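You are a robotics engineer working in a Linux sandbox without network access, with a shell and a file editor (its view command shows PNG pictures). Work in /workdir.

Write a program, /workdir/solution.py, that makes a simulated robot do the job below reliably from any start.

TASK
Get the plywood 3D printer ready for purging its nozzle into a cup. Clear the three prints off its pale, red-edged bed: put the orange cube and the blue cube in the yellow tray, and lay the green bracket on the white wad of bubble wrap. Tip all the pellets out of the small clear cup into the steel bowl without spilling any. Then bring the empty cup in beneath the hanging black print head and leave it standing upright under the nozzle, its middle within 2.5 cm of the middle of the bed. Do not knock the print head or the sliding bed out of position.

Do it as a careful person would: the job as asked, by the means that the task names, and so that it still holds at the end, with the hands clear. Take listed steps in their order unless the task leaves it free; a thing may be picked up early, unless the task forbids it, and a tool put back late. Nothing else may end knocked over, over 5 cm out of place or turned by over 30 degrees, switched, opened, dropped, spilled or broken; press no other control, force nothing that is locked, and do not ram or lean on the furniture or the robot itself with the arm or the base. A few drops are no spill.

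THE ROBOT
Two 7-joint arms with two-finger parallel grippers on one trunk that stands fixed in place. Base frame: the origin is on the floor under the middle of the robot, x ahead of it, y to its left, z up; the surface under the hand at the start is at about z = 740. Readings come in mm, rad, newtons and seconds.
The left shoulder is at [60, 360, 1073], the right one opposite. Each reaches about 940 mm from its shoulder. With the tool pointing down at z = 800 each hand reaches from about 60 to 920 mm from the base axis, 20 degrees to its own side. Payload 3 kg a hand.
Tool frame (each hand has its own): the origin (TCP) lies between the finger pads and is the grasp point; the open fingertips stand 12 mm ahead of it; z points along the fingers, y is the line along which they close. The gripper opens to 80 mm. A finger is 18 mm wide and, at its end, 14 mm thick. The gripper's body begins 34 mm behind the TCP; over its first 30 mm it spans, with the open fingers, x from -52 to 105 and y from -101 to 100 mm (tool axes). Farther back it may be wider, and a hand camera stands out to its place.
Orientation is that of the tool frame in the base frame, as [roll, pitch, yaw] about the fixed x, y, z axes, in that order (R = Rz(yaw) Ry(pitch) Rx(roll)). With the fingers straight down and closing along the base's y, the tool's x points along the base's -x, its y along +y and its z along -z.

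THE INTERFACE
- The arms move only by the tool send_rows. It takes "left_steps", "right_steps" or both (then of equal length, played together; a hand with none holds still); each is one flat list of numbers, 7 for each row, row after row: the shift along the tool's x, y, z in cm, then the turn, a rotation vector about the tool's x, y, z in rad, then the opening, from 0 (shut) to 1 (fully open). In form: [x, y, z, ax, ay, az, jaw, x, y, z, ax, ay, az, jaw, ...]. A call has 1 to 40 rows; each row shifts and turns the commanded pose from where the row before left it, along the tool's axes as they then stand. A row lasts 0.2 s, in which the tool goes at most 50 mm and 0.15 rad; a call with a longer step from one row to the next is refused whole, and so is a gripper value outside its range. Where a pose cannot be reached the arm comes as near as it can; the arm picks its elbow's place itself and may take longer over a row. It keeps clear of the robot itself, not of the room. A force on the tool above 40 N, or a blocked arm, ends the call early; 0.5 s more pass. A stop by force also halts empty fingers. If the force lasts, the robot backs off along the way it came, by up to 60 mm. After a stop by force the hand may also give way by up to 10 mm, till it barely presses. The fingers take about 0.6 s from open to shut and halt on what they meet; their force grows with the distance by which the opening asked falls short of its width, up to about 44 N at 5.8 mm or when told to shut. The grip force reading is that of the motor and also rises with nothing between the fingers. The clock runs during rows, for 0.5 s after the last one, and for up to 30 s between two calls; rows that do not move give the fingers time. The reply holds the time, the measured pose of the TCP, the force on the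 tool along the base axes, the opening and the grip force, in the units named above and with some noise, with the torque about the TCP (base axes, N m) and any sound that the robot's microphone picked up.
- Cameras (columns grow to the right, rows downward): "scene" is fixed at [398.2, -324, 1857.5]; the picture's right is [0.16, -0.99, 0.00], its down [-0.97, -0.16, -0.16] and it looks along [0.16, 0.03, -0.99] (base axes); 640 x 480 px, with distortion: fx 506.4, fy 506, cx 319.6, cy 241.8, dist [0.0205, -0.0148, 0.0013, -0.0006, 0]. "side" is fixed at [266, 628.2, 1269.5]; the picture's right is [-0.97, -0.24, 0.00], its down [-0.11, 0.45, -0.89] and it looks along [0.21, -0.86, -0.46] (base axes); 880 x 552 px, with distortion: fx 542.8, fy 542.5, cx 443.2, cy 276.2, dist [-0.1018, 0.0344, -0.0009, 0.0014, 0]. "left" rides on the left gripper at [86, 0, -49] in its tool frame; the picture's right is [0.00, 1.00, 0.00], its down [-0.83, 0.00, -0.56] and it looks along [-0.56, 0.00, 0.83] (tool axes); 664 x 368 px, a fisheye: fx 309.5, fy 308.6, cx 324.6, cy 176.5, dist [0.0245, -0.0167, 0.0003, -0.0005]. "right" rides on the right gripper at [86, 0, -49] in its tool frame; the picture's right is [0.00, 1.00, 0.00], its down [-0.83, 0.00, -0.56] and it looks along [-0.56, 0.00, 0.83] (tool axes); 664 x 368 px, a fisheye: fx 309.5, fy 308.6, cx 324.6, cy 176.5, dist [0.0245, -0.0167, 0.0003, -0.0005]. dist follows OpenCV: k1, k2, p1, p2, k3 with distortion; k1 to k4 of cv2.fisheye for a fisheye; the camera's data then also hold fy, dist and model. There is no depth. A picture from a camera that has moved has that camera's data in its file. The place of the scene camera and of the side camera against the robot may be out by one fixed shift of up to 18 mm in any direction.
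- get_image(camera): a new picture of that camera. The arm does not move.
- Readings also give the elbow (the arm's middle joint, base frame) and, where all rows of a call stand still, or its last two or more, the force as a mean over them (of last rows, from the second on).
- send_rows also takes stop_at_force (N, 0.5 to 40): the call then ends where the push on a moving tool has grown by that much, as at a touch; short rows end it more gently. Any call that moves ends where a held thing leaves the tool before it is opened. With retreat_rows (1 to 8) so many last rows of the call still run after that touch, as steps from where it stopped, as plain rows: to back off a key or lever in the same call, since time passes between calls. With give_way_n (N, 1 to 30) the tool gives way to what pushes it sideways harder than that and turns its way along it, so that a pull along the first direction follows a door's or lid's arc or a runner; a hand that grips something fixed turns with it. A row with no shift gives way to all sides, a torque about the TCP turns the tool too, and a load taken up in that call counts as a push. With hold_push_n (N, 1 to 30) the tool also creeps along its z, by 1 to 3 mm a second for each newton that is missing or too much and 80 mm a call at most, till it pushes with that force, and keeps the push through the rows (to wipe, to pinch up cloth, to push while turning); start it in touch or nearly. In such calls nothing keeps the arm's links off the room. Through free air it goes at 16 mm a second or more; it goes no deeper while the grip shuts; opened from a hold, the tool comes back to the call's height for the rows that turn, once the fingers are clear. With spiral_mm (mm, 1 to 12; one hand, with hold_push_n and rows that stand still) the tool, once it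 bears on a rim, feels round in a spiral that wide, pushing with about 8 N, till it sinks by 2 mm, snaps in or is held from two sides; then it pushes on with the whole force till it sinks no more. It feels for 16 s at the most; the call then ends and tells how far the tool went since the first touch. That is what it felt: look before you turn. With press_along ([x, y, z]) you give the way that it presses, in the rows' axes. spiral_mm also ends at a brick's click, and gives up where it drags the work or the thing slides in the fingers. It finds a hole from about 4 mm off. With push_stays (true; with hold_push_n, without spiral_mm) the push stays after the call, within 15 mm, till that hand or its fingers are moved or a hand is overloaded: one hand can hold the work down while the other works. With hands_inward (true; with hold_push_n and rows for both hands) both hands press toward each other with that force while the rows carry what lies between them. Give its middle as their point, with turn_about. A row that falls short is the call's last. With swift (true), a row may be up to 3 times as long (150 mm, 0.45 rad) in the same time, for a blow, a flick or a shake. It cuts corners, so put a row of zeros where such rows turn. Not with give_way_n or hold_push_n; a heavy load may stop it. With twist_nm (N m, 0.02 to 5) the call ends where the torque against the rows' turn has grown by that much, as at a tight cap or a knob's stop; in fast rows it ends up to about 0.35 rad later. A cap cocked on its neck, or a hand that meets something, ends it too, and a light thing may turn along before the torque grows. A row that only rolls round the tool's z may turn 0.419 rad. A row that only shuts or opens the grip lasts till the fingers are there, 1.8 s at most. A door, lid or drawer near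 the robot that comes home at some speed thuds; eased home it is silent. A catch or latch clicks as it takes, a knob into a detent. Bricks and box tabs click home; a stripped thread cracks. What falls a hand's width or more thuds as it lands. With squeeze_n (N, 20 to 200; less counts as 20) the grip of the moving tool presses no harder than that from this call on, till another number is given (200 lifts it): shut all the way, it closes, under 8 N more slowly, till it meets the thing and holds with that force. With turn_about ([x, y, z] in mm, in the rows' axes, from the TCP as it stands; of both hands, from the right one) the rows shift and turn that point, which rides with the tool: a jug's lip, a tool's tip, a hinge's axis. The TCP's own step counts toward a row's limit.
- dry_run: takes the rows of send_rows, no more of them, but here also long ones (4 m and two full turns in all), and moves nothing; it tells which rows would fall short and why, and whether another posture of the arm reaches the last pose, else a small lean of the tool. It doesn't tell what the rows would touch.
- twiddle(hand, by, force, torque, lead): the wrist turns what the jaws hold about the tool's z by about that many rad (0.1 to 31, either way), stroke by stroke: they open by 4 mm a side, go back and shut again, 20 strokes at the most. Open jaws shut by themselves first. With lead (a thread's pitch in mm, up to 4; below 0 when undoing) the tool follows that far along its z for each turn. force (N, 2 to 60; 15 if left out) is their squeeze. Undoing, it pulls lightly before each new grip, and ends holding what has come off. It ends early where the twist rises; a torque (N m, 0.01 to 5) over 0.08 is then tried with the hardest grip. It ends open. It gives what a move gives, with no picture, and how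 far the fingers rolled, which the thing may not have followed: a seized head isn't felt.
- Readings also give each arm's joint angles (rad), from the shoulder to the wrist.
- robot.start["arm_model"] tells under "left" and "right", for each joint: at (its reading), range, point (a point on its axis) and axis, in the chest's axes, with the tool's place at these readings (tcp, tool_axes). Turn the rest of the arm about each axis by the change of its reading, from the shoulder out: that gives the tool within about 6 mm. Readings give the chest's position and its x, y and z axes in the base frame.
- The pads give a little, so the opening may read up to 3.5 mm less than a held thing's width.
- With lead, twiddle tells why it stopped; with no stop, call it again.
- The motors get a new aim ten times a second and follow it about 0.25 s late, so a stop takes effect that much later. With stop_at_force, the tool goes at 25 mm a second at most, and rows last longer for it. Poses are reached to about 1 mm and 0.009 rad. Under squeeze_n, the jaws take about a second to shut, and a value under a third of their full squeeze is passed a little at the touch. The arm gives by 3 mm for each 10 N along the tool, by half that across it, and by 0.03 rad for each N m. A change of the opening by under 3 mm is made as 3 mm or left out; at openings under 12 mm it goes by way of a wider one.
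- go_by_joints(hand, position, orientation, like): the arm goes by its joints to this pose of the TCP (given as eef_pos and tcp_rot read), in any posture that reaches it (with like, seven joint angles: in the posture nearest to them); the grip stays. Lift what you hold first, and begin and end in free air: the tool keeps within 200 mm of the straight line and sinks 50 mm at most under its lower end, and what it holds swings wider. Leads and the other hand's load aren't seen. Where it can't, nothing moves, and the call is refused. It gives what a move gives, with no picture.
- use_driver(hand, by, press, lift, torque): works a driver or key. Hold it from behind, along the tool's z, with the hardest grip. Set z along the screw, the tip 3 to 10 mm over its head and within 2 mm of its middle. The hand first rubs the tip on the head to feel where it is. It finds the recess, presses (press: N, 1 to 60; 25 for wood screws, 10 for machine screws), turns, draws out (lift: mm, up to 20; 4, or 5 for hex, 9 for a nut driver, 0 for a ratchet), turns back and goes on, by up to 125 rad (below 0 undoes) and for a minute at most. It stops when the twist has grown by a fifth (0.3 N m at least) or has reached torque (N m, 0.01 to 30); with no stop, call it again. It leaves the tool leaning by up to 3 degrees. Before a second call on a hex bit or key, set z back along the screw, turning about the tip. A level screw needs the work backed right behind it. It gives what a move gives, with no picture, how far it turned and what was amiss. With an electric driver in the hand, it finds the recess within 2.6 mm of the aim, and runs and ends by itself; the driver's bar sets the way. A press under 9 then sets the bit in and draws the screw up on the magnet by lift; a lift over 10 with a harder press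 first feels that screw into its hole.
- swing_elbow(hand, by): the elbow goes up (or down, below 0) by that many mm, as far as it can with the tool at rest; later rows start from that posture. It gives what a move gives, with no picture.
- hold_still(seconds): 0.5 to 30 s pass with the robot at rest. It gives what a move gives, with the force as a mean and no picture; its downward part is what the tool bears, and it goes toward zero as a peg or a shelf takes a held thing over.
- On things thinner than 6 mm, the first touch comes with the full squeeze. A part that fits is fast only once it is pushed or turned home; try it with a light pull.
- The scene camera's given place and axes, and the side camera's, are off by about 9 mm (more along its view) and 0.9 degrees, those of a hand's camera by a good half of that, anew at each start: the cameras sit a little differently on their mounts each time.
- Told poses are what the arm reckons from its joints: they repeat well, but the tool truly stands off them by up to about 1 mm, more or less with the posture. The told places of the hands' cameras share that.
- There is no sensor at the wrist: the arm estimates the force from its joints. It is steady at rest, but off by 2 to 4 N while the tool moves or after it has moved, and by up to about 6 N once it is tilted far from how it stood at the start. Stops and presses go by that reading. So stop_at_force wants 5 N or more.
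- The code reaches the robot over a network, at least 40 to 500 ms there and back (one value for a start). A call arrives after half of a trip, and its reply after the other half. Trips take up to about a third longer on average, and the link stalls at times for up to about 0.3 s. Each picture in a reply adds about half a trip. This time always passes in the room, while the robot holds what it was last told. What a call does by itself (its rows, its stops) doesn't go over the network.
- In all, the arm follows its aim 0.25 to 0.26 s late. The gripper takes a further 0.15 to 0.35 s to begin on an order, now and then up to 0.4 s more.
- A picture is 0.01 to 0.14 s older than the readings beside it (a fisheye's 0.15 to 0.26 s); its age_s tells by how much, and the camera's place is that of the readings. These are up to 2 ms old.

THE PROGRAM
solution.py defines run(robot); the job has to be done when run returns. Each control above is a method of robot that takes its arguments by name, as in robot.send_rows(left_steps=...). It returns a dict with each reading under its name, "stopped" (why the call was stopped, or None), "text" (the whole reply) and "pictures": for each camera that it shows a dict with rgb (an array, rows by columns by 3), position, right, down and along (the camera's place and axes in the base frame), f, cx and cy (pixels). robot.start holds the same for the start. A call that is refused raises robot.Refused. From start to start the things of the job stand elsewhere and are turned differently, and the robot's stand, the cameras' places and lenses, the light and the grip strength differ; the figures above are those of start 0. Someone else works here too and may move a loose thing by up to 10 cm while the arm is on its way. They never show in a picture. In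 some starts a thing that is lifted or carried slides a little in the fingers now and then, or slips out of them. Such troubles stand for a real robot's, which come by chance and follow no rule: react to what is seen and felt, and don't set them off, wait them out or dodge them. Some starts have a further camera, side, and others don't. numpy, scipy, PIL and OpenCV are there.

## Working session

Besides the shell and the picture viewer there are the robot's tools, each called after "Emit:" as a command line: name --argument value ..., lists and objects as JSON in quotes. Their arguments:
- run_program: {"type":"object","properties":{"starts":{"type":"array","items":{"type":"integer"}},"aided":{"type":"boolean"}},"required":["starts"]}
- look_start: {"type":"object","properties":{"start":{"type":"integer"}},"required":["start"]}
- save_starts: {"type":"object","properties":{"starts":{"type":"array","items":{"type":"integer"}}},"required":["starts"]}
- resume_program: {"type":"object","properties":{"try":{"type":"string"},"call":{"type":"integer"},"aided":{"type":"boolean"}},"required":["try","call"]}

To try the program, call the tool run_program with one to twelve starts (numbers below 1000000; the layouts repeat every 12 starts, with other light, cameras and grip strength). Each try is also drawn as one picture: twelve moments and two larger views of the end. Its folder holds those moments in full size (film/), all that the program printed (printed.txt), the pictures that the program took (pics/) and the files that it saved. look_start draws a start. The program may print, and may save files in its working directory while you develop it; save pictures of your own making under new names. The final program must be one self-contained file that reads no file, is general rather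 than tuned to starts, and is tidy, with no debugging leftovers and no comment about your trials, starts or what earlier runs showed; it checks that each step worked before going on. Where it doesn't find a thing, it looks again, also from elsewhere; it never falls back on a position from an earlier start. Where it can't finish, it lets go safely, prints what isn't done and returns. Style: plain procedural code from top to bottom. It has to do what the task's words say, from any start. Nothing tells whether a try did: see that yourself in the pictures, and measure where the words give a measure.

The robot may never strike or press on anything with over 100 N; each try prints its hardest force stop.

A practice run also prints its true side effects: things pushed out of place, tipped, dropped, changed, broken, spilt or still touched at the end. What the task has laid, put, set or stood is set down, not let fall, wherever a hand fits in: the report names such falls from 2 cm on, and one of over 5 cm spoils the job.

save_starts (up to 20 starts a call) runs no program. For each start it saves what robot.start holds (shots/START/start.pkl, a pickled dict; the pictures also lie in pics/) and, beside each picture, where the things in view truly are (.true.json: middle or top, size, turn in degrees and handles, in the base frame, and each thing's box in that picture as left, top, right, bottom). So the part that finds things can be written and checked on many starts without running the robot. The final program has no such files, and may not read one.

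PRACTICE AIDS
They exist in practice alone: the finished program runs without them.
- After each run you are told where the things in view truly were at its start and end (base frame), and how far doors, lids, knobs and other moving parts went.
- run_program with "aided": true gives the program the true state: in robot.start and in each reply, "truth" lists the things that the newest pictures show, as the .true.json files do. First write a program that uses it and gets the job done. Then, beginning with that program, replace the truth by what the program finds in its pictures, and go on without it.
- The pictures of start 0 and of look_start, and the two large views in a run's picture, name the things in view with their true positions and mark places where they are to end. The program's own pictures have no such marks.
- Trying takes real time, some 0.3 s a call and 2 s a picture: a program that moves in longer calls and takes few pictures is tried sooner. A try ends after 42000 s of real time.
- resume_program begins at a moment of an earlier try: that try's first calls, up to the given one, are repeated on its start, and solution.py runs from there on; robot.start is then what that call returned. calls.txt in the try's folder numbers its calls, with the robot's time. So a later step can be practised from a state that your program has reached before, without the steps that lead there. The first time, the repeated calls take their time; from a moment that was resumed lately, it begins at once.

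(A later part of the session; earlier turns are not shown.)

```bash
cd /workdir && ls && wc -l src/*.py && cat build.py
```

```text
arm.py
build.py
c1.py
core.py
data.py
e2.py
ed.py
g1.py
g2.py
geo.py
k1.py
k2.py
kin.py
m2.py
mock.py
mont.py
ov.py
pics
refine.py
runs
shots
solution.py
src
src_v9
start0
t1.py
t2.py
t3.py
t4.py
t5.py
tmp
tr.py
v1.py
v2.py
v3.py
v4.py
v5.py
v6.py
v7.py
v8.py
w1.py
w2.py
z1.py
z2.py
z3.py
   97 src/a_head.py
  309 src/b_motion.py
  270 src/c_vision.py
  415 src/d_job.py
   14 src/dev_aided.py
   91 src/dev_log.py
   23 src/dev_tip.py
 1219 total
import sys
parts=['a_head','b_motion','c_vision','d_job']
txt='\n\n'.join(open(f'src/{p}.py').read() for p in parts if open(f'src/{p}.py').read())
open('core.py','w').write(txt)
if len(sys.argv)>1:
    if 'final' in sys.argv: txt=''.join(l for l in txt.splitlines(True) if '# DEV' not in l)
    open('solution.py','w').write(txt+''.join('\n\n'+open(f'src/dev_{p}.py').read() for p in sys.argv[1:] if p!='final'))
```

```bash
cd /workdir && cat src/a_head.py src/b_motion.py
```

```text
"""Clear the printer's bed, empty the pellet cup into the bowl and stand the cup under the nozzle.

The right arm does the work and finds the things with its hand camera; the left arm waits aside.
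Lengths are in mm, joint angles in rad and all other angles in degrees.
A step that goes wrong raises RuntimeError, and is then tried again from a fresh look.
"""
import cv2
import numpy as np
from scipy.optimize import least_squares
from scipy.spatial.transform import Rotation

TABLE, BED = 740.0, 812.0
TABLE_FRONT = -480.0
UP = np.array([0.0, 0.0, 1.0])
CAMERA = np.array([86.0, 0.0, -49.0])
LOWEST = 19.0  # the least height of the TCP at which the fingertips keep off the sliding bed
PRINTS = {"orange cube": "tray", "blue cube": "tray", "bracket": "wad"}
SIZE = {"orange cube": (30, 30, 30), "blue cube": (30, 30, 30), "bracket": (30, 44, 40), "cup": (64, 64, 80),
        "bowl": (120, 120, 46), "tray": (200, 140, 30), "wad": (230, 130, 70)}
# What shows of each thing, as level sections: length, width, radius of the corners and height.
SECTIONS = {"orange cube": [(30, 30, 0, 0), (30, 30, 0, 30)], "blue cube": [(30, 30, 0, 0), (30, 30, 0, 30)],
            "cup": [(58, 58, 29, 0), (63.4, 63.4, 31.7, 80)], "bowl": [(120, 120, 60, 45), (120, 120, 60, 46)],
            "tray": [(196, 136, 10, 0), (201, 141, 12, 30)], "bed": [(270, 270, 0, -3), (270, 270, 0, 0)],
            "wad": [(176, 94, 41, 3), (229, 123, 57, 36), (176, 88, 40, 65)]}
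BRACKET_SIDE = [(0, 0), (44, 0), (44, 40), (39.5, 40), (39.4, 35), (11, 4.6), (0, 4.5)]
FLOOR = {"tray": 3, "wad": 67}  # the height at which they carry a print
SYMMETRY = {"orange cube": 90, "blue cube": 90, "bracket": 360, "cup": 1, "bowl": 1, "tray": 180, "wad": 180}

# What stands round the printer, measured from the middle of its bed: x, y and z from and to, and the turn.
SURROUNDINGS = [
    (-42, 4, -26, 26, 1096, 1172, 0),         # print head
    (-28, -14, -7, 7, 1074, 1100, 0),         # nozzle
    (2, 26, -200, 190, 1118, 1142, 0),        # gantry bar
    (35, 280, 145, 215, 740, 1280, 0),        # left side of the frame
    (35, 280, -215, -145, 740, 1280, 0),      # right side of the frame
    (15, 45, 185, 250, 740, 1450, 0),         # left rods
    (15, 45, -250, -185, 740, 1290, 0),       # right rods
    (2, 46, 208, 254, 740, 838, 0),           # left motor
    (2, 46, -254, -208, 740, 838, 0),         # right motor
    (42, 150, -215, 215, 1195, 1380, 0),      # top beam
    (90, 160, 60, 160, 960, 1110, 0),         # wires, lower part
    (30, 160, -30, 130, 1100, 1210, 0),       # wires, upper part
    (-158, -142, -170, 170, 740, 790, 0),     # front board
    (-268, -152, -206, -130, 740, 878, -20),  # ear muffs
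    (-352, -266, -216, -130, 740, 764, 0),    # tape roll
    (-309, -239, 28, 158, 740, 825, 0),       # small carton
    (-90, 360, 308, 640, 740, 1250, 0),       # big carton and sleeping bag
    (-900, -350, -673, -73, 1138, 1174, -5),  # bike desk
    (-685, -355, -530, -130, 980, 1140, -5),  # its console
    (-260, 300, -900, -305, 740, 1250, 0),    # enclosure
]

# The hand as balls in the tool frame: x, y, z, radius and the room to leave round it.
HAND = ([(0, y, -54, 22, 22) for y in np.linspace(-82, 82, 9)]
        + [(0, y, z, r, 25) for y in (-72, -36, 0, 36, 72) for z, r in ((-78, 31), (-105, 33))]
        + [(0, y, -130, 26, 25) for y in (-65, 65)]
        + [(0, 0, z, 48, 28) for z in (-120, -155, -190, -225)]
        + [(26 * np.cos(a), 26 * np.sin(a), -269, 22, 28) for a in np.arange(6) * np.pi / 3]
        + [(-41, y, z, 16, 18) for y in (-12, 12) for z in (-54, -70)]
        + [(95, 0, -61, 21, 22), (68, 0, -74, 12, 22), (45, 0, -82, 12, 22)])

RANDOM = np.random.default_rng(0)


def over(value, limit):
    """How far value lies above limit, or 0."""
    return np.maximum(value - limit, 0)


def wrap(angle, period):
    return (angle + period / 2) % period - period / 2


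def attitude(heading, pitch=0.0, lean=0.0):
    """Tool axes, fingers down: the camera's side faces heading, and pitch raises that side."""
    angles = np.stack(np.broadcast_arrays(heading, np.negative(pitch), np.add(lean, 180.0)), -1)
    return Rotation.from_euler("ZYX", angles, degrees=True).as_matrix()


def level(turn, x, y=0.0):
    """The horizontal vector (x, y), turned about the vertical."""
    c, s = np.cos(np.radians(turn)), np.sin(np.radians(turn))
    return np.stack(np.broadcast_arrays(c * x - s * y, s * x + c * y, 0.0), -1)


def evolve(score, pool, spread, rounds, brood=100, enough=-np.inf):
    """Improve the rows of pool by random steps; give the row that score finds cheapest, and its cost."""
    cost = score(pool)
    for _ in range(rounds):
        if cost.min() < enough:
            break
        best = np.argsort(cost)[:brood // 8]
        steps = RANDOM.normal(size=(brood, pool.shape[1])) * RANDOM.uniform(0.2, 1, (brood, 1)) ** 2
        young = pool[RANDOM.choice(best, brood)] + steps * spread
        cost = np.r_[cost[best], score(young)]
        pool = np.r_[pool[best], young]
    return pool[cost.argmin()], cost.min()
# ---------------------------------------------------------------- the arm and the room round it

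def arm_model(start, hand):
    """Joint axes and tool of an arm in the base frame, and its links as balls (link, middle, radius, room)."""
    model, chest = start["arm_model"][hand], np.array(start["chest position"])
    point, axis = np.array(model["point"]) + chest, np.array(model["axis"], float)
    axis /= np.linalg.norm(axis, axis=1, keepdims=True)
    fore = axis[4] * np.sign(axis[4] @ (point[4] - point[3]))
    balls = [(2, point[1] + (point[2] - point[1]) * part, 62, 55) for part in (0.65, 0.85)]
    balls += [(3, point[3] + axis[3] * side, 57, 60) for side in (-62, 0, 62)]
    balls += [(4, point[4] - fore * back, 60, 50) for back in (330, 280, 230)]
    balls += [(4, point[4] - fore * back + axis[5] * side, radius, 36) for back, side, radius in
              ((180, 35, 52), (135, 72, 40), (90, 88, 36), (50, 92, 38), (0, 82, 50), (0, 40, 54), (0, 0, 54))]
    link, middle, radius, room = map(np.array, zip(*balls))
    low, high = np.array(model["range"], float).T
    high[5] = min(high[5], 2.4)  # further than this the hand folds back against the forearm
    return dict(point=point, axis=axis, at=np.array(model["at"]), low=low, high=high,
                tcp=np.array(model["tcp"]) + chest, axes=Rotation.from_matrix(np.transpose(model["tool_axes"])).as_matrix(),
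                link=link, middle=middle, radius=radius, room=room)


def forward(arm, q):
    """For rows of joint angles: the TCP, the tool's axes, and how each link is turned and shifted."""
    turn, shift, turns, shifts = np.eye(3), 0.0, [], []
    for point, axis, angle in zip(arm["point"], arm["axis"], (q - arm["at"]).T[:, :, None, None]):
        cross = np.cross(np.eye(3), axis)
        step = np.eye(3) + np.sin(angle) * cross + (1 - np.cos(angle)) * (cross @ cross)
        shift = shift + (turn @ (point - step @ point)[..., None])[..., 0]
        turn = turn @ step
        turns.append(turn)
        shifts.append(shift)
    return turn @ arm["tcp"] + shift, turn @ arm["axes"], np.stack(turns, 1), np.stack(shifts, 1)


def jacobian(arm, q):
    """The TCP, the tool's axes, and their change with the joints (in m and rad)."""
    tcp, axes, turns, shifts = forward(arm, q)
    axis = np.einsum("nkij,kj->nki", turns, arm["axis"])
    point = np.einsum("nkij,kj->nki", turns, arm["point"]) + shifts
    return tcp, axes, np.concatenate([np.cross(axis, tcp[:, None] - point) / 1000, axis], 2)


def inverse(arm, q, tcp, axes, steps):
    """Joint angles near q that give these tool poses, and what was still amiss before the last step."""
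    for _ in range(steps):
        tcp_now, axes_now, change = jacobian(arm, q)
        twist = Rotation.from_matrix(axes @ axes_now.transpose(0, 2, 1)).as_rotvec()
        miss = np.concatenate([(tcp - tcp_now) / 1000, twist], 1)
        step = (change @ np.linalg.solve(change.transpose(0, 2, 1) @ change + 1e-5 * np.eye(6), miss[..., None]))[..., 0]
        q = np.clip(q + step / np.maximum(np.abs(step).max(1, keepdims=True) / 0.6, 1), arm["low"] + 0.08, arm["high"] - 0.08)
    return q, np.linalg.norm(miss, axis=1)


def strain(arm, q):
    """A cost for postures near a joint's limit or near a singularity."""
    change = jacobian(arm, q)[2]
    agility = np.sqrt(np.abs(np.linalg.eigvalsh(change.transpose(0, 2, 1) @ change)[:, 0]))
    spare = np.minimum(q - arm["low"], arm["high"] - q).min(1)
    return over(1, spare / 0.35) ** 2 + over(1, agility / 0.11) ** 2


def furniture(job):
    """The bed and what is round it as upright boxes: middle, size, turn, radius of the corners, and need for room."""
    middle, turn = job["bed"]["at"] * (1, 1, 0), job["bed"]["turn"]
    boxes = [(*middle[:2], BED - 36, 280, 280, 72, turn, 0, 0.35)]
    for x0, x1, y0, y1, z0, z1, own in SURROUNDINGS:
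        at = middle + level(turn, (x0 + x1) / 2, (y0 + y1) / 2) + UP * (z0 + z1) / 2
        boxes.append((*at, x1 - x0, y1 - y0, z1 - z0, turn + own, 0, 1))
    return boxes


def obstacles(job, without=None):
    """All that the arm has to keep off, as such boxes."""
    boxes = [(0, 0, TABLE - 200, 4000, 4000, 400, 0, 0, 0.35), (100, 480, 1400, 760, 380, 500, 0, 0, 1)]  # table, left arm
    for y in (-360, 360):  # the arms' pedestals and shoulders
        boxes += [(60, y, 880, 160, 160, 280, 0, 80, 0.6), (60, y, 1073, 220, 220, 120, 0, 110, 0.4)]
    boxes += furniture(job)
    for name, thing in job["things"].items():
        if name in (without, job["held"]):
            continue
        (length, width, height), own = thing["size"], thing["turn"]
        at = thing["at"] + UP * height / 2
        if name == "tray":
            for side in (-0.5, 0.5):
                boxes.append((*at + level(own, side * (length - 6)), 6, width, height, own, 0, 0.6))
                boxes.append((*at + level(own, 0, side * (width - 6)), length, 6, height, own, 0, 0.6))
        else:
            boxes.append((*at, length, width, height, own, width / 2 * {"cup": 1, "bowl": 1, "wad": 0.7}.get(name, 0), 0.6))
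    return np.array(boxes, np.float32)


def gap(box, x, y, z):
    """The distance of points from a box; inside it is below 0."""
    c, s = np.cos(np.radians(box[6])), np.sin(np.radians(box[6]))
    x, y, z = x - box[0], y - box[1], np.abs(z - box[2]) - box[5] / 2
    x, y = np.abs(c * x + s * y) - (box[3] / 2 - box[7]), np.abs(c * y - s * x) - (box[4] / 2 - box[7])
    flat = np.sqrt(over(x, 0) ** 2 + over(y, 0) ** 2) + np.minimum(np.maximum(x, y), 0) - box[7]
    return np.sqrt(over(flat, 0) ** 2 + over(z, 0) ** 2) + np.minimum(np.maximum(flat, z), 0)


def free_space(boxes, points, floor):
    """How far points are from everything that stands up above the height floor."""
    return np.min([gap(box, *points.T) for box in boxes if box[2] + box[5] / 2 > floor + 6], 0)


def finger_balls(opening):
    return [(0, side * (opening / 2 + out), z, radius, 11)
            for side in (-1, 1) for out, z, radius in ((7, 2, 11), (11, -12, 13), (14, -26, 14))]


def crowding(arm, q, boxes, opening, load=()):
    """For rows of joint angles, the least share of its wanted room that any part has; at 0 it touches."""
    hand = np.array(HAND + finger_balls(opening) + list(load))
    tcp, axes, turns, shifts = forward(arm, q)
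    links = np.einsum("nkij,kj->nik", turns[:, arm["link"]], arm["middle"]) + shifts[:, arm["link"]].transpose(0, 2, 1)
    balls = np.concatenate([links, axes @ hand[:, :3].T + tcp[..., None]], 2)
    x, y, z = np.ascontiguousarray(balls.transpose(1, 0, 2), np.float32)
    radius, room = np.float32([np.r_[arm["radius"], hand[:, 3]], np.r_[arm["room"], hand[:, 4]]])
    return (np.min([(gap(box, x, y, z) - radius) / box[8] for box in boxes], 0) / room).min(1)


def load_balls(job):
    """The held thing as balls in the tool frame."""
    if job["held"] is None:
        return []
    if job["held"] == "cup":
        return [(*job["foot"] + job["upward"] * height, radius, 18) for height, radius in ((18, 32), (40, 34), (62, 37))]
    size = job["things"][job["held"]]["size"]
    return [(*job["foot"] + job["upward"] * size[2] / 2, np.linalg.norm(size) / 2, 14)]


def choose_posture(job, poses, ranges, boxes, opening, load=(), tries=500):
    """Search the settings, within ranges, and the elbow for the roomiest way to take a row of tool poses.

    poses(*settings) gives the poses, as (TCP, axes), and a cost for the settings themselves.
    The best settings come back, with the joint angles for each pose.
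    """
    arm, now = job["arm"], joints(job)
    low, high = np.array(ranges, float).T

    def solve(rows, steps):
        rows[:, 7:] = np.clip(rows[:, 7:], low, high)
        stops, cost = poses(*rows[:, 7:].T)
        chain, q, miss = [], rows[:, :7], 0.0
        for tcp, axes in stops:
            q, left = inverse(arm, q, tcp, axes, 3 if chain else steps)
            chain.append(q)
            miss = np.maximum(miss, left)
        rows[:, :7] = chain[0]
        q = np.concatenate(chain)
        room = crowding(arm, q, boxes, opening, load).reshape(len(chain), -1).min(0) - 200 * over(miss, 0.002)
        cost = cost + 2 * over(1, room) ** 2 + 0.1 * over(1, room / 2) ** 2 + 10 * over(0.2, room)
        cost += strain(arm, q).reshape(len(chain), -1).max(0) + 0.004 * ((chain[-1] - now) ** 2 @ (1, 2, 1, 2, 1, 1, 0.2))
        return cost, room, q

    for count, rounds, twist in ((tries, 6, 0.6), (4 * tries, 20, 1.6)):
        settings = RANDOM.uniform(low, high, (count, len(low)))
        tcp, axes = poses(*settings.T)[0][0]
        bearing = np.arctan2(*(tcp - arm["point"][0]).T[1::-1])
        elbow, wrist, one = RANDOM.normal(0.2, 0.8, count), RANDOM.normal(0, twist, count), np.ones(count)
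        roll = wrap(bearing - np.arctan2(-axes[:, 1, 0], -axes[:, 0, 0]) - wrist + 0.8, 2 * np.pi) - 0.8
        pool = np.c_[bearing + elbow, 0.3 + 0.4 * abs(elbow), -elbow, 2.1 * one, wrist, 0.7 * one, roll, settings]
        pool[:, :7] = inverse(arm, pool[:, :7], tcp, axes, 5)[0]
        spread = np.r_[0.3 * np.ones(7), np.minimum((high - low) / 3, 25)]
        best, cost = evolve(lambda rows: solve(rows, 5)[0], pool, spread, rounds, brood=count // 5, enough=0.04)
        _, room, q = solve(best[None], 3)
        if cost < 0.6:
            break
    if room[0] < 0.1:
        raise RuntimeError("the arm has no room there")
    return best[7:], q


def plan_way(job, goal):
    """Joint angles to pass through, so that straight moves between them lead clear of everything to goal."""
    arm, start, boxes, load = job["arm"], joints(job), obstacles(job), load_balls(job)
    lever = np.array([0.5, 0.6, 0.4, 0.5, 0.25, 0.25, 0.1])

    def judge(vias, samples=30):
        count = len(vias)
        vias[:] = np.clip(vias.reshape(count, -1, 7), arm["low"] + 0.15, arm["high"] - 0.15).reshape(count, -1)
        knots = np.c_[np.tile(start, (count, 1)), vias, np.tile(goal, (count, 1))].reshape(count, -1, 7)
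        legs = np.diff(knots, axis=1)
        length = np.linalg.norm(legs * lever, axis=2)[:, None] + 1e-6
        along = np.linspace(0, 1, samples)[1:-1, None] * length.sum(2, keepdims=True)
        q = np.concatenate([knots[:, 1:-1], start + np.clip((along - length.cumsum(2)) / length + 1, 0, 1) @ legs], 1)
        room = crowding(arm, q.reshape(-1, 7), boxes, job["width"], load).reshape(count, -1)
        risk = carrying_risk(job, *forward(arm, q.reshape(-1, 7))[:2]).reshape(count, -1)
        cost = 3 * over(wanted, room.min(1)) ** 2 + (over(1, room / 2.5) ** 2).mean(1) + risk.mean(1) + 0.2 * risk.max(1)
        cost += 0.3 * strain(arm, knots.reshape(-1, 7)).reshape(count, -1)[:, 1:-1].sum(1)
        return cost + 0.25 * (length.sum((1, 2)) - np.linalg.norm((goal - start) * lever)), room.min(1), risk.max(1)

    def drawn_back(q, count):
        tcp, axes = forward(arm, q[None])[:2]
        open_air = job["bed"]["at"] + RANDOM.normal((-230, 160, 160), (50, 90, 60), (count, 3))
        upright = Rotation.from_rotvec(np.cross(axes[0, :, 2], -UP) * RANDOM.uniform(0, 1.2, (count, 1))).as_matrix()
        tcp = tcp + (open_air - tcp) * RANDOM.uniform(0, 1, (count, 3))
        return inverse(arm, q + (start + goal - 2 * q) * RANDOM.uniform(0, 0.3, (count, 1)), tcp, upright @ axes, 4)[0]

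    wanted = min(crowding(arm, np.array([start, goal]), boxes, job["width"], load).min(), 1.3)
    vias = np.zeros(0)
    cost = judge(vias[None])[0][0]
    for number, rounds, content in ((1, 6, 0.12), (2, 12, 0.3), (3, 30, 0.8)):
        if cost < content:
            break
        first, last = drawn_back(start, 60 * number), drawn_back(goal, 60 * number)
        between = (first + last) / 2
        pool = (np.r_[first, between, last], np.c_[first, last], np.c_[first, between, last])[number - 1]
        better, less = evolve(lambda rows: judge(rows)[0], pool, np.tile(0.1 / lever, number), rounds, 50, 0.12)
        if less < cost:
            vias, cost = better, less
    _, room, risk = judge(vias[None], 150)
    if room[0] < min(0.1, wanted - 0.1) or risk[0] > 5:
        raise RuntimeError("the arm finds no clear way")
    return [*vias.reshape(-1, 7), goal]


def carrying_risk(job, tcp, axes):
    """A cost for passing as low as loose things stand, and for a load that is high, aslant or over no safe ground."""
    risk = 0.5 * np.minimum(over(870, tcp[:, 2]) / 40, 1)
    if job["held"] is None:
        return risk
    risk += 0.3 * np.minimum(over(tcp[:, 2], 930) / 100, 2) ** 2
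    risk += np.minimum(over(job["bed"]["at"][0] + TABLE_FRONT + 50, tcp[:, 0]) / 80, 1)
    if job["held"] == "cup":
        tilt = np.degrees(np.arccos(np.clip(axes[:, 2] @ job["upward"], -1, 1)))
        return risk + (over(tilt, 75 if job["poured"] else 50) / 6) ** 2
    for name in {"cup", "bowl"} & set(job["things"]):
        risk += 0.5 * over(1, np.linalg.norm((tcp - job["things"][name]["at"])[:, :2], axis=1) / (SIZE[name][0] / 2 + 50))
    return risk


# ---------------------------------------------------------------- moving

def joints(job):
    return np.array(job["reply"]["right_joint angles"])


def tool(job):
    """The right hand's TCP and axes."""
    return np.array(job["reply"]["right_eef_pos"]), Rotation.from_euler("xyz", job["reply"]["right_tcp_rot"]).as_matrix()


def command(job, control, **arguments):
    """Make a move and keep its readings. Tell why it was stopped, if it was; raise if the load is gone."""
    try:
        job["reply"] = getattr(job["robot"], control)(**arguments)
    except job["robot"].Refused as refusal:
        raise RuntimeError(f"a move was refused ({refusal})")
    job["width"], stopped = job["reply"]["right_gripper_width"], job["reply"]["stopped"]
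    if job["held"] and (job["width"] < 0.4 * job["held width"] or "left the tool" in str(stopped)):
        name, job["held"] = job["held"], None
        job["things"][name].update(at=np.r_[tool(job)[0][:2], TABLE], views=[])
        raise RuntimeError(f"the {name} slipped out of the fingers")
    return stopped


def swing(job, goal):
    """Go straight by the joints, in moves so short that the tool shifts and tilts evenly and a load gathers no speed."""
    tcp, axes = forward(job["arm"], np.linspace(joints(job), goal, 9))[:2]
    course = np.c_[tcp, axes[:, 2]]
    uneven = (np.abs(course - np.linspace(course[0], course[-1], 9)) > (100, 100, 40, 0.05, 0.05, 0.05)).any()
    if uneven or job["held"] and np.linalg.norm(tcp[-1] - tcp[0]) > 140:
        swing(job, (joints(job) + goal) / 2)
        return swing(job, goal)
    stopped = command(job, "go_by_joints", hand="right", position=tcp[-1].tolist(),
                      orientation=Rotation.from_matrix(axes[-1]).as_euler("xyz").tolist(), like=goal.tolist())
    if stopped:
        raise RuntimeError(f"the arm was stopped ({stopped})")


def travel(job, goal):
    for q in plan_way(job, goal):
        swing(job, q)


def jaw(job):
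    return 0.0 if job["held"] else job["opening"] / 80


def slide(job, target, step=15.0, **guard):
    """Shift the tool in a straight line. Tell why it was stopped, if it was."""
    tcp, axes = tool(job)
    rows = min(int(np.linalg.norm(target - tcp) / step) + 1, 40)
    row = [*((target - tcp) @ axes / rows / 10).tolist(), 0.0, 0.0, 0.0, jaw(job)]
    return command(job, "send_rows", right_steps=row * rows, **guard)


def set_fingers(job, opening, **squeeze):
    job["opening"] = float(opening)
    if abs(job["width"] - opening) > 3:
        command(job, "send_rows", right_steps=[0.0, 0.0, 0.0, 0.0, 0.0, 0.0, jaw(job)] * 3, **squeeze)


def make_room(job):
    """Park the left arm at its own side, and bring the right hand out over the table."""
    left, at = arm_model(job["reply"], "left"), np.array(job["reply"]["left_eef_pos"])
    q = np.array([job["reply"]["left_joint angles"]])
    for target, heading in (((min(at[0], 400), at[1] + 30, max(at[2], 1080)), 180), ((340, 440, 1220), 120)):
        for part in np.linspace(0.1, 1, 10):
            q = inverse(left, q, at + (target - at) * part, attitude(180 + (heading - 180) * part), 3)[0]
        at = np.array(target, float)
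        if command(job, "go_by_joints", hand="left", position=at.tolist(), like=q[0].tolist(),
                   orientation=Rotation.from_matrix(attitude(heading)).as_euler("xyz").tolist()):
            raise RuntimeError("the left arm was stopped on its way aside")
    tcp = tool(job)[0]
    inward = over(-300, tcp[1])
    slide(job, np.array([np.clip(tcp[0] + inward / 4, 410, max(tcp[0], 510)), tcp[1] + inward, tcp[2]]), 25)
    swing(job, inverse(job["arm"], joints(job)[None], np.array([420, -260, 1120]), attitude(180), 8)[0][0])
```

```bash
cd /workdir && cat src/c_vision.py
```

```text
# ---------------------------------------------------------------- seeing

def solid_edges(rings):
    """Short pieces of the edges of a solid between level rings: middle, step, and the normals of the two faces there."""
    rings, pieces = np.array(rings, float), []
    around, upward = np.roll(rings, -1, 1) - rings, np.diff(rings, axis=0)
    wall, lid = np.cross(around[1:], upward), UP + 0 * rings[:1]
    edges = np.r_[np.stack([rings, around, np.r_[wall, lid], np.r_[-lid, wall]], 2),
                  np.stack([rings[:-1], upward, np.roll(wall, 1, 1), wall], 2)]
    for start, step, one, other in edges.reshape(-1, 4, 3):
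        count = int(np.linalg.norm(step) / np.ptp(rings) ** 0.5) + 1
        pieces += [(start + step * (i + 0.5) / count, step / count, one, other) for i in range(count)]
    return np.float32(pieces)


def edges_of(name):
    """The edges of a thing that is given by its sections."""
    rings = []
    for length, width, radius, height in SECTIONS[name]:
        around = np.radians(np.arange(7.5, 360, 15 if radius else 90))
        rings.append([((length / 2 - radius) * np.sign(x) + radius * x, (width / 2 - radius) * np.sign(y) + radius * y, height)
                      for x, y in zip(np.cos(around), np.sin(around))])
    edges = solid_edges(rings)
    if name == "cup":  # its rim shows all round
        edges[edges[:, 0, 2] == SIZE[name][2], 2:] = UP, -UP
    return edges


def shapes(name):
    """The ways in which a thing can lie, each as its size, its edges and the way that its top faces."""
    if name != "bracket":
        return [(SIZE[name], edges_of(name), UP)]
    rings, ways = np.array([[(x, y, z) for x, y in BRACKET_SIDE] for z in (0, 30)]), []
    for angles in (90, 90, 0), (-90, 90, -90), (90, 0, 0), (0, 180, 0), (90, 90, 138):  # on its foot, back, sides and face
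        turned = Rotation.from_euler("ZXZ", angles, degrees=True).as_matrix().T
        low, high = (rings @ turned).min((0, 1)), (rings @ turned).max((0, 1))
        edges = np.float32(solid_edges(rings) @ turned)
        edges[:, 0] -= low + (high - low) * (0.5, 0.5, 0)
        ways.append((tuple((high - low).round()), edges, turned[1]))
    return ways


def ramp(value, low, high):
    return np.float32(np.clip((value - low) / (high - low), 0, 1))


def take_picture(job):
    """The hand camera's picture and data, with each thing's colour, the edges and what the hand leaves in sight."""
    command(job, "hold_still", seconds=0.5)
    view = dict(job["robot"].get_image(camera="right")["pictures"]["right"])
    view["rgb"] = cv2.GaussianBlur(np.float32(view["rgb"] / job["white"]), (0, 0), 0.7)
    red, green, blue = np.log(view["rgb"] + 5).transpose(2, 0, 1)
    red, blue, light = red - green, blue - green, view["rgb"][..., 2]
    grey = ramp(np.hypot(red, blue), 0.4, 0.2)
    view["colour"] = {"orange cube": ramp(red, 0.45, 0.65) * ramp(blue + 0.3 * red, 0.05, -0.1),
                      "blue cube": ramp(blue - 0.3 * abs(red), 0.1, 0.3), "bracket": ramp(np.maximum(red, blue), -0.08, -0.25),
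                      "tray": ramp(blue + 1.7 * abs(red), -0.2, -0.45), "wad": cv2.blur(grey * ramp(light, 60, 100), (9, 9)),
                      "bed": grey * ramp(light, 40, 80), "bowl": grey, "cup": ramp(red - blue, 0.7, 0.35) * ramp(light, 25, 50)}

    slope = cv2.Sobel(view["rgb"], -1, 1, 0, scale=1 / 8) + 1j * cv2.Sobel(view["rgb"], -1, 0, 1, scale=1 / 8)
    doubled = (slope ** 2).mean(2)  # the same for a rising and a falling slope, and so for both sides of a line
    around = 3 * cv2.GaussianBlur((abs(slope) ** 2).mean(2), (0, 0), 4) + 1
    view["edges"] = cv2.GaussianBlur(np.dstack([doubled.real, doubled.imag]), (0, 0), 1) / around[..., None]

    row, column = np.indices(light.shape)
    right, down = (column - view["cx"]) / view["f"], (row - view["cy"]) / view["fy"]
    angle, (eye, axes), (tcp, hand) = np.hypot(right, down), camera_pose(job, view), tool(job)
    rays = np.dstack([right * np.sinc(angle / np.pi), down * np.sinc(angle / np.pi), np.cos(angle)]) @ axes.T
    view["open"] = np.float32(angle * view["f"] < 0.49 * light.shape[1])
    for ball in finger_balls(job["width"]) + load_balls(job):
        middle = tcp + hand @ ball[:3] - eye
        view["open"][rays @ middle > np.sqrt(middle @ middle - ball[3] ** 2)] = 0
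    view["open"] = cv2.erode(view["open"], np.ones((5, 5)), borderValue=0)
    return view


def camera_pose(job, view):
    """The camera's place and axes, put right by how it was found to sit on its mount."""
    axes = Rotation.from_matrix(np.transpose([view["right"], view["down"], view["along"]]))
    return view["position"] + axes.apply(job["mount"][:3]), (axes * Rotation.from_rotvec(job["mount"][3:], True)).as_matrix()


def project(view, rays):
    """Where rays, in the camera's axes, meet the fisheye picture. A pixel is written as column + row * 1j."""
    across = rays[..., 0] + 1j * rays[..., 1]
    angle = np.arctan2(abs(across), rays[..., 2])
    spot = across / (abs(across) + 1e-6) * angle * np.polyval(np.float32([*view["dist"][::-1], 1]), np.minimum(angle, 1.2) ** 2)
    return view["cx"] + view["f"] * spot.real + 1j * (view["cy"] + view["fy"] * spot.imag)


def sample(image, pixels):
    return cv2.remap(image, np.float32(pixels.real), np.float32(pixels.imag), cv2.INTER_LINEAR)


def outline(job, view, edges, at, turn):
    """For rows of places of a solid: the pixels of its edges, their outward normals and their share of its outline."""
    eye, axes = camera_pose(job, view)
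    turned = Rotation.from_euler("z", turn[:, None], degrees=True).as_matrix()
    rays, to_camera = edges[:, 0] + np.float32((at - eye)[:, None] @ turned), np.float32(turned.transpose(0, 2, 1) @ axes)
    one, other = np.einsum("nmi,mki->knm", rays, edges[:, 2:])
    pixels = project(view, rays @ to_camera)
    along = project(view, (rays + edges[:, 1] / 10) @ to_camera) - pixels + 1e-6
    share = abs(along) * (one * other < 0) + 1e-12
    return pixels, 1j * along / abs(along) * np.sign(other), share / share.sum(1, keepdims=True)


def contrast(view, name, pixels, normals):
    """How much these pixels look like the border of a thing, up to about 1."""
    edge = sample(view["edges"], pixels)
    edge = edge[..., 0] * (normals ** 2).real + edge[..., 1] * (normals ** 2).imag
    if name == "cup":
        return np.tanh(2.5 * edge)
    colour, across = view["colour"][name], normals * (8 if name == "wad" else 2.5)
    step = sample(colour, pixels - across) - sample(colour, pixels + across)
    return step if name == "wad" else 0.7 * step + 0.35 * edge


def match(job, view, name, edges, at, turn):
    """How well a picture shows a thing at each of these places, and how much of its outline is in sight."""
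    pixels, normals, share = outline(job, view, edges, at, turn)
    middle, colour = (pixels * share).sum(1, keepdims=True), view["colour"][name]
    inside, outside = (sample(colour, middle + (pixels - middle) * part) for part in (0.7, 1.25))
    fit = 0.75 * contrast(view, name, pixels, normals) + 0.25 * inside - 0.1 * outside
    share = share * sample(view["open"], pixels)
    return (share * fit).sum(1) / (share.sum(1) + 1e-6), share.sum(1)


def best_match(job, views, name, edges, place, seeds):
    """Search from seeds for the place that matches the first view best; the other views may speak for it too.

    place(settings) gives places, turns and the doubt in each. The best place and turn come back, and their cost.
    """
    def cost(rows):
        at, turn, doubt = place(rows)
        fit, in_sight = np.stack([match(job, view, name, edges, at, turn) for view in views], 1)
        gain, far = (fit - 0.4) * np.sqrt(in_sight), np.linalg.norm([view["position"] - at for view in views], axis=2)
        return doubt - gain[0] - ramp(gain[0], 0, 0.05) * (over(gain, 0) * 0.5 * far[0] / far)[1:].sum(0)

    stride = 8 + edges[:, 0, 0].max() / 5
    best = evolve(cost, np.c_[seeds, np.zeros(len(seeds))], np.array([stride, stride, 40, 0.08]), 16, 160)[0]
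    best, least = evolve(cost, best[None], np.array([1.5, 1.5, 4, 0.02]), 12, 40)
    return *place(best[None])[:2], least


def resting_height(job, name, x, y):
    """The height of what a thing would rest on at these places."""
    height = np.full(len(x), TABLE)
    supports = furniture(job)[:1] if name == "cup" else []
    if name in PRINTS:
        supports = [box for box in furniture(job) if box[2] + box[5] / 2 < BED + 20]
        supports += [(*job["things"][other]["at"] + UP * FLOOR[other], *SIZE[other][:2], 0, job["things"][other]["turn"], 20)
                     for other in FLOOR if other in job["things"]]
    for box in supports:
        height = np.where(gap(box, x, y, box[2]) <= 0, np.maximum(height, box[2] + box[5] / 2), height)
    return height


def locate(job, view, name):
    """Where a thing is, with the best views that show it there; None if this view does not show it."""
    (eye, axes), last, boxes = camera_pose(job, view), job["things"].get(name), obstacles(job, name)
    views = [view] + (last["views"] if last else [])

    def place(rows):
        at = np.c_[rows[:, :2], resting_height(job, name, *rows[:, :2].T)]
        # From close by, a print's size in the picture tells whether it lies higher or lower than that.
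        nearer = np.clip(rows[:, 3], -0.4, 0.4) * (name in PRINTS) * (np.linalg.norm(at - eye, axis=1) < 300)
        return at + (eye - at) * nearer[:, None], rows[:, 2], np.minimum(abs(nearer) * 10, 0.2)

    def possible(middles):
        sight = middles + (eye - middles) * np.linspace(0, 0.9, 12)[:, None, None] ** 2
        steep = np.linalg.norm(eye - middles, axis=1) < np.maximum(2.5 * (eye - middles)[:, 2], 200)
        return steep & (free_space(boxes[boxes[:, 3:6].max(1) > 62], sight, TABLE).min(1) > -6)

    if known(job, name):
        seeds = last["at"] + RANDOM.uniform(-120, 120, (3000, 3))
    else:
        seeds = job["bed"]["at"] + level(job["bed"]["turn"], *RANDOM.uniform((TABLE_FRONT - 20, -300), (160, 700), (30000, 2)).T)
    seeds[:, 2] = resting_height(job, name, *seeds[:, :2].T) + SIZE[name][2] / 2
    seeds = seeds[sample(view["colour"][name] * view["open"], project(view, (seeds - eye) @ axes))[:, 0] > 0.5]
    seeds = seeds[possible(seeds)]
    if not len(seeds):
        return None
    seeds = RANDOM.normal(np.resize(seeds, (2500, 3)), (3, 3, 360))  # from here on, the third column is the turn
    if last:
        seeds = np.r_[seeds, RANDOM.normal([*last["at"][:2], last["turn"]], RANDOM.uniform(0, 1, (300, 1)) ** 2 * (15, 15, 40))]
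    found = [(*best_match(job, views, name, shape[1], place, seeds), *shape) for shape in shapes(name)]
    at, turn, _, size, edges, top = min(found, key=lambda one: one[2] + 0.1 * (one[3] != SIZE[name]))
    fit, in_sight = np.hstack([match(job, one, name, edges, at, turn) for one in views])
    expected = last is not None and np.linalg.norm(at[0] - last["at"]) < 15
    job["last fit"] = at[0], turn[0], size, fit, in_sight, expected  # DEV
    least_fit, least_sight = (0.45, 0.3) if expected else (0.65, 0.8)
    if fit[0] < least_fit or in_sight[0] < least_sight or not possible(at + UP * size[2] / 2)[0]:
        return None
    worth = fit * in_sight / [np.linalg.norm(one["position"] - at[0]) for one in views]
    views = [views[i] for i in np.argsort(-worth) if fit[i] >= 0.45]
    return dict(at=at[0], turn=turn[0], size=size, top=level(turn[0], *top[:2]) + UP * top[2], views=views[:3])


def look(job):
    """Bring the places of the things up to date from a picture; give the names of those that it shows."""
    job["view"], seen = take_picture(job), set()
    for name in ("tray", "wad", "bowl", "cup", *PRINTS):
        thing = name != job["held"] and locate(job, job["view"], name)
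        if thing:
            job["things"][name] = thing
            seen.add(name)
    return seen


def flecks(job, middle, radius):
    """How strongly the newest picture is flecked with green and purple within a ball, as it is by pellets."""
    view, (eye, axes) = job["view"], camera_pose(job, job["view"])
    tint, points = np.log(view["rgb"] + 20) @ np.float32([-50, 100, -50]), RANDOM.uniform(-1, 1, (4000, 3))
    rays = middle + radius * points[np.linalg.norm(points, axis=1) < 1] - eye
    flecked = abs(cv2.GaussianBlur(tint, (0, 0), 4) - cv2.GaussianBlur(tint, (0, 0), 10))
    return np.percentile(sample(flecked, project(view, rays @ axes)), 92)


def letter_on(job, view, cube, face):
    """How much a face of a cube looks like the Z that marks its top, and with how many pixels to the mm it shows."""
    (eye, axes), middle = camera_pose(job, view), cube["at"] + (UP + face) * cube["size"][2] / 2
    across = np.cross(UP, face) + level(cube["turn"], face[2])
    down, right = np.mgrid[-13:13.1:0.5, -13:13.1:0.5][..., None]
    pixels = project(view, (middle + right * across + down * np.cross(across, face) - eye) @ axes)
    letter = cv2.polylines(np.ones((37, 37), np.float32), [np.int32([(8, 5), (28, 5), (8, 31), (28, 31)])], False, 0, 3)
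    patch, letter = sample(view["rgb"], pixels).max(2), cv2.GaussianBlur(letter, (0, 0), 1.5)
    likeness = max(cv2.matchTemplate(patch, np.rot90(letter, turns), cv2.TM_CCOEFF_NORMED).max() for turns in (0, 1))
    return likeness, view["f"] * face @ (eye - middle) / ((eye - middle) ** 2).sum() * sample(view["open"], pixels).min()


def locate_bed(job):
    """Find the bed's pale square, and take its colour as white. Tell whether it is to be seen."""
    def place(rows):
        return np.c_[rows[:, :2], BED + 200 * np.clip(rows[:, 3], -0.1, 0.1)], wrap(rows[:, 2], 90), 0.0

    view, edges, seeds = take_picture(job), edges_of("bed"), RANDOM.uniform((450, -850, -20), (1050, 150, 20), (6000, 3))
    at, turn, _ = best_match(job, [view], "bed", edges, place, seeds)
    if min(match(job, view, "bed", edges, at, turn)) < 0.55:
        return False
    pixels = outline(job, view, edges * 0.8, at, turn)[0]
    white = job["white"] * np.median(sample(view["rgb"], pixels)[sample(view["open"], pixels) > 0], 0)
    job.update(bed=dict(at=np.r_[at[0, :2], BED], turn=turn[0]), white=white / white.mean())
    return True


def calibrate(job, views):
    """Fit the bed's place and the camera's seat on its mount to the bed's border in several views."""
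    edges = edges_of("bed")

    def border(settings):
        job.update(mount=settings[:6], bed=dict(at=np.r_[settings[6:8], BED], turn=settings[8]))
        return [outline(job, view, edges, job["bed"]["at"][None], settings[8:]) for view in views]

    def misses(settings):
        off = [((now[0][0] - mark) / normal).real[clear] for now, (mark, normal, clear) in zip(border(settings), marks)]
        return np.concatenate([*off, settings[:3] / 10, settings[3:6]])

    def slopes(settings):
        return np.transpose([(misses(settings + step) - misses(settings - step)) / 0.2 for step in 0.1 * np.eye(9)])

    settings = np.r_[job["mount"], job["bed"]["at"][:2], job["bed"]["turn"]]
    for reach in 24, 8, 3:
        marks, shifts = [], np.arange(-reach, reach, 0.2)
        for view, (pixels, normals, share) in zip(views, border(settings)):
            across = pixels + normals * shifts[:, None]
            fit = contrast(view, "bed", across, normals) * sample(view["open"], across)
            marks.append((pixels[0] + normals[0] * shifts[fit.argmax(0)], normals[0], (fit.max(0) > 0.7) & (share[0] > 1e-6)))
        settings = least_squares(misses, settings, slopes, loss="cauchy", f_scale=reach / 5).x
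    if (abs(misses(settings)) < 1).sum() < 20 * len(views):
        raise RuntimeError("the views of the bed do not agree")
```

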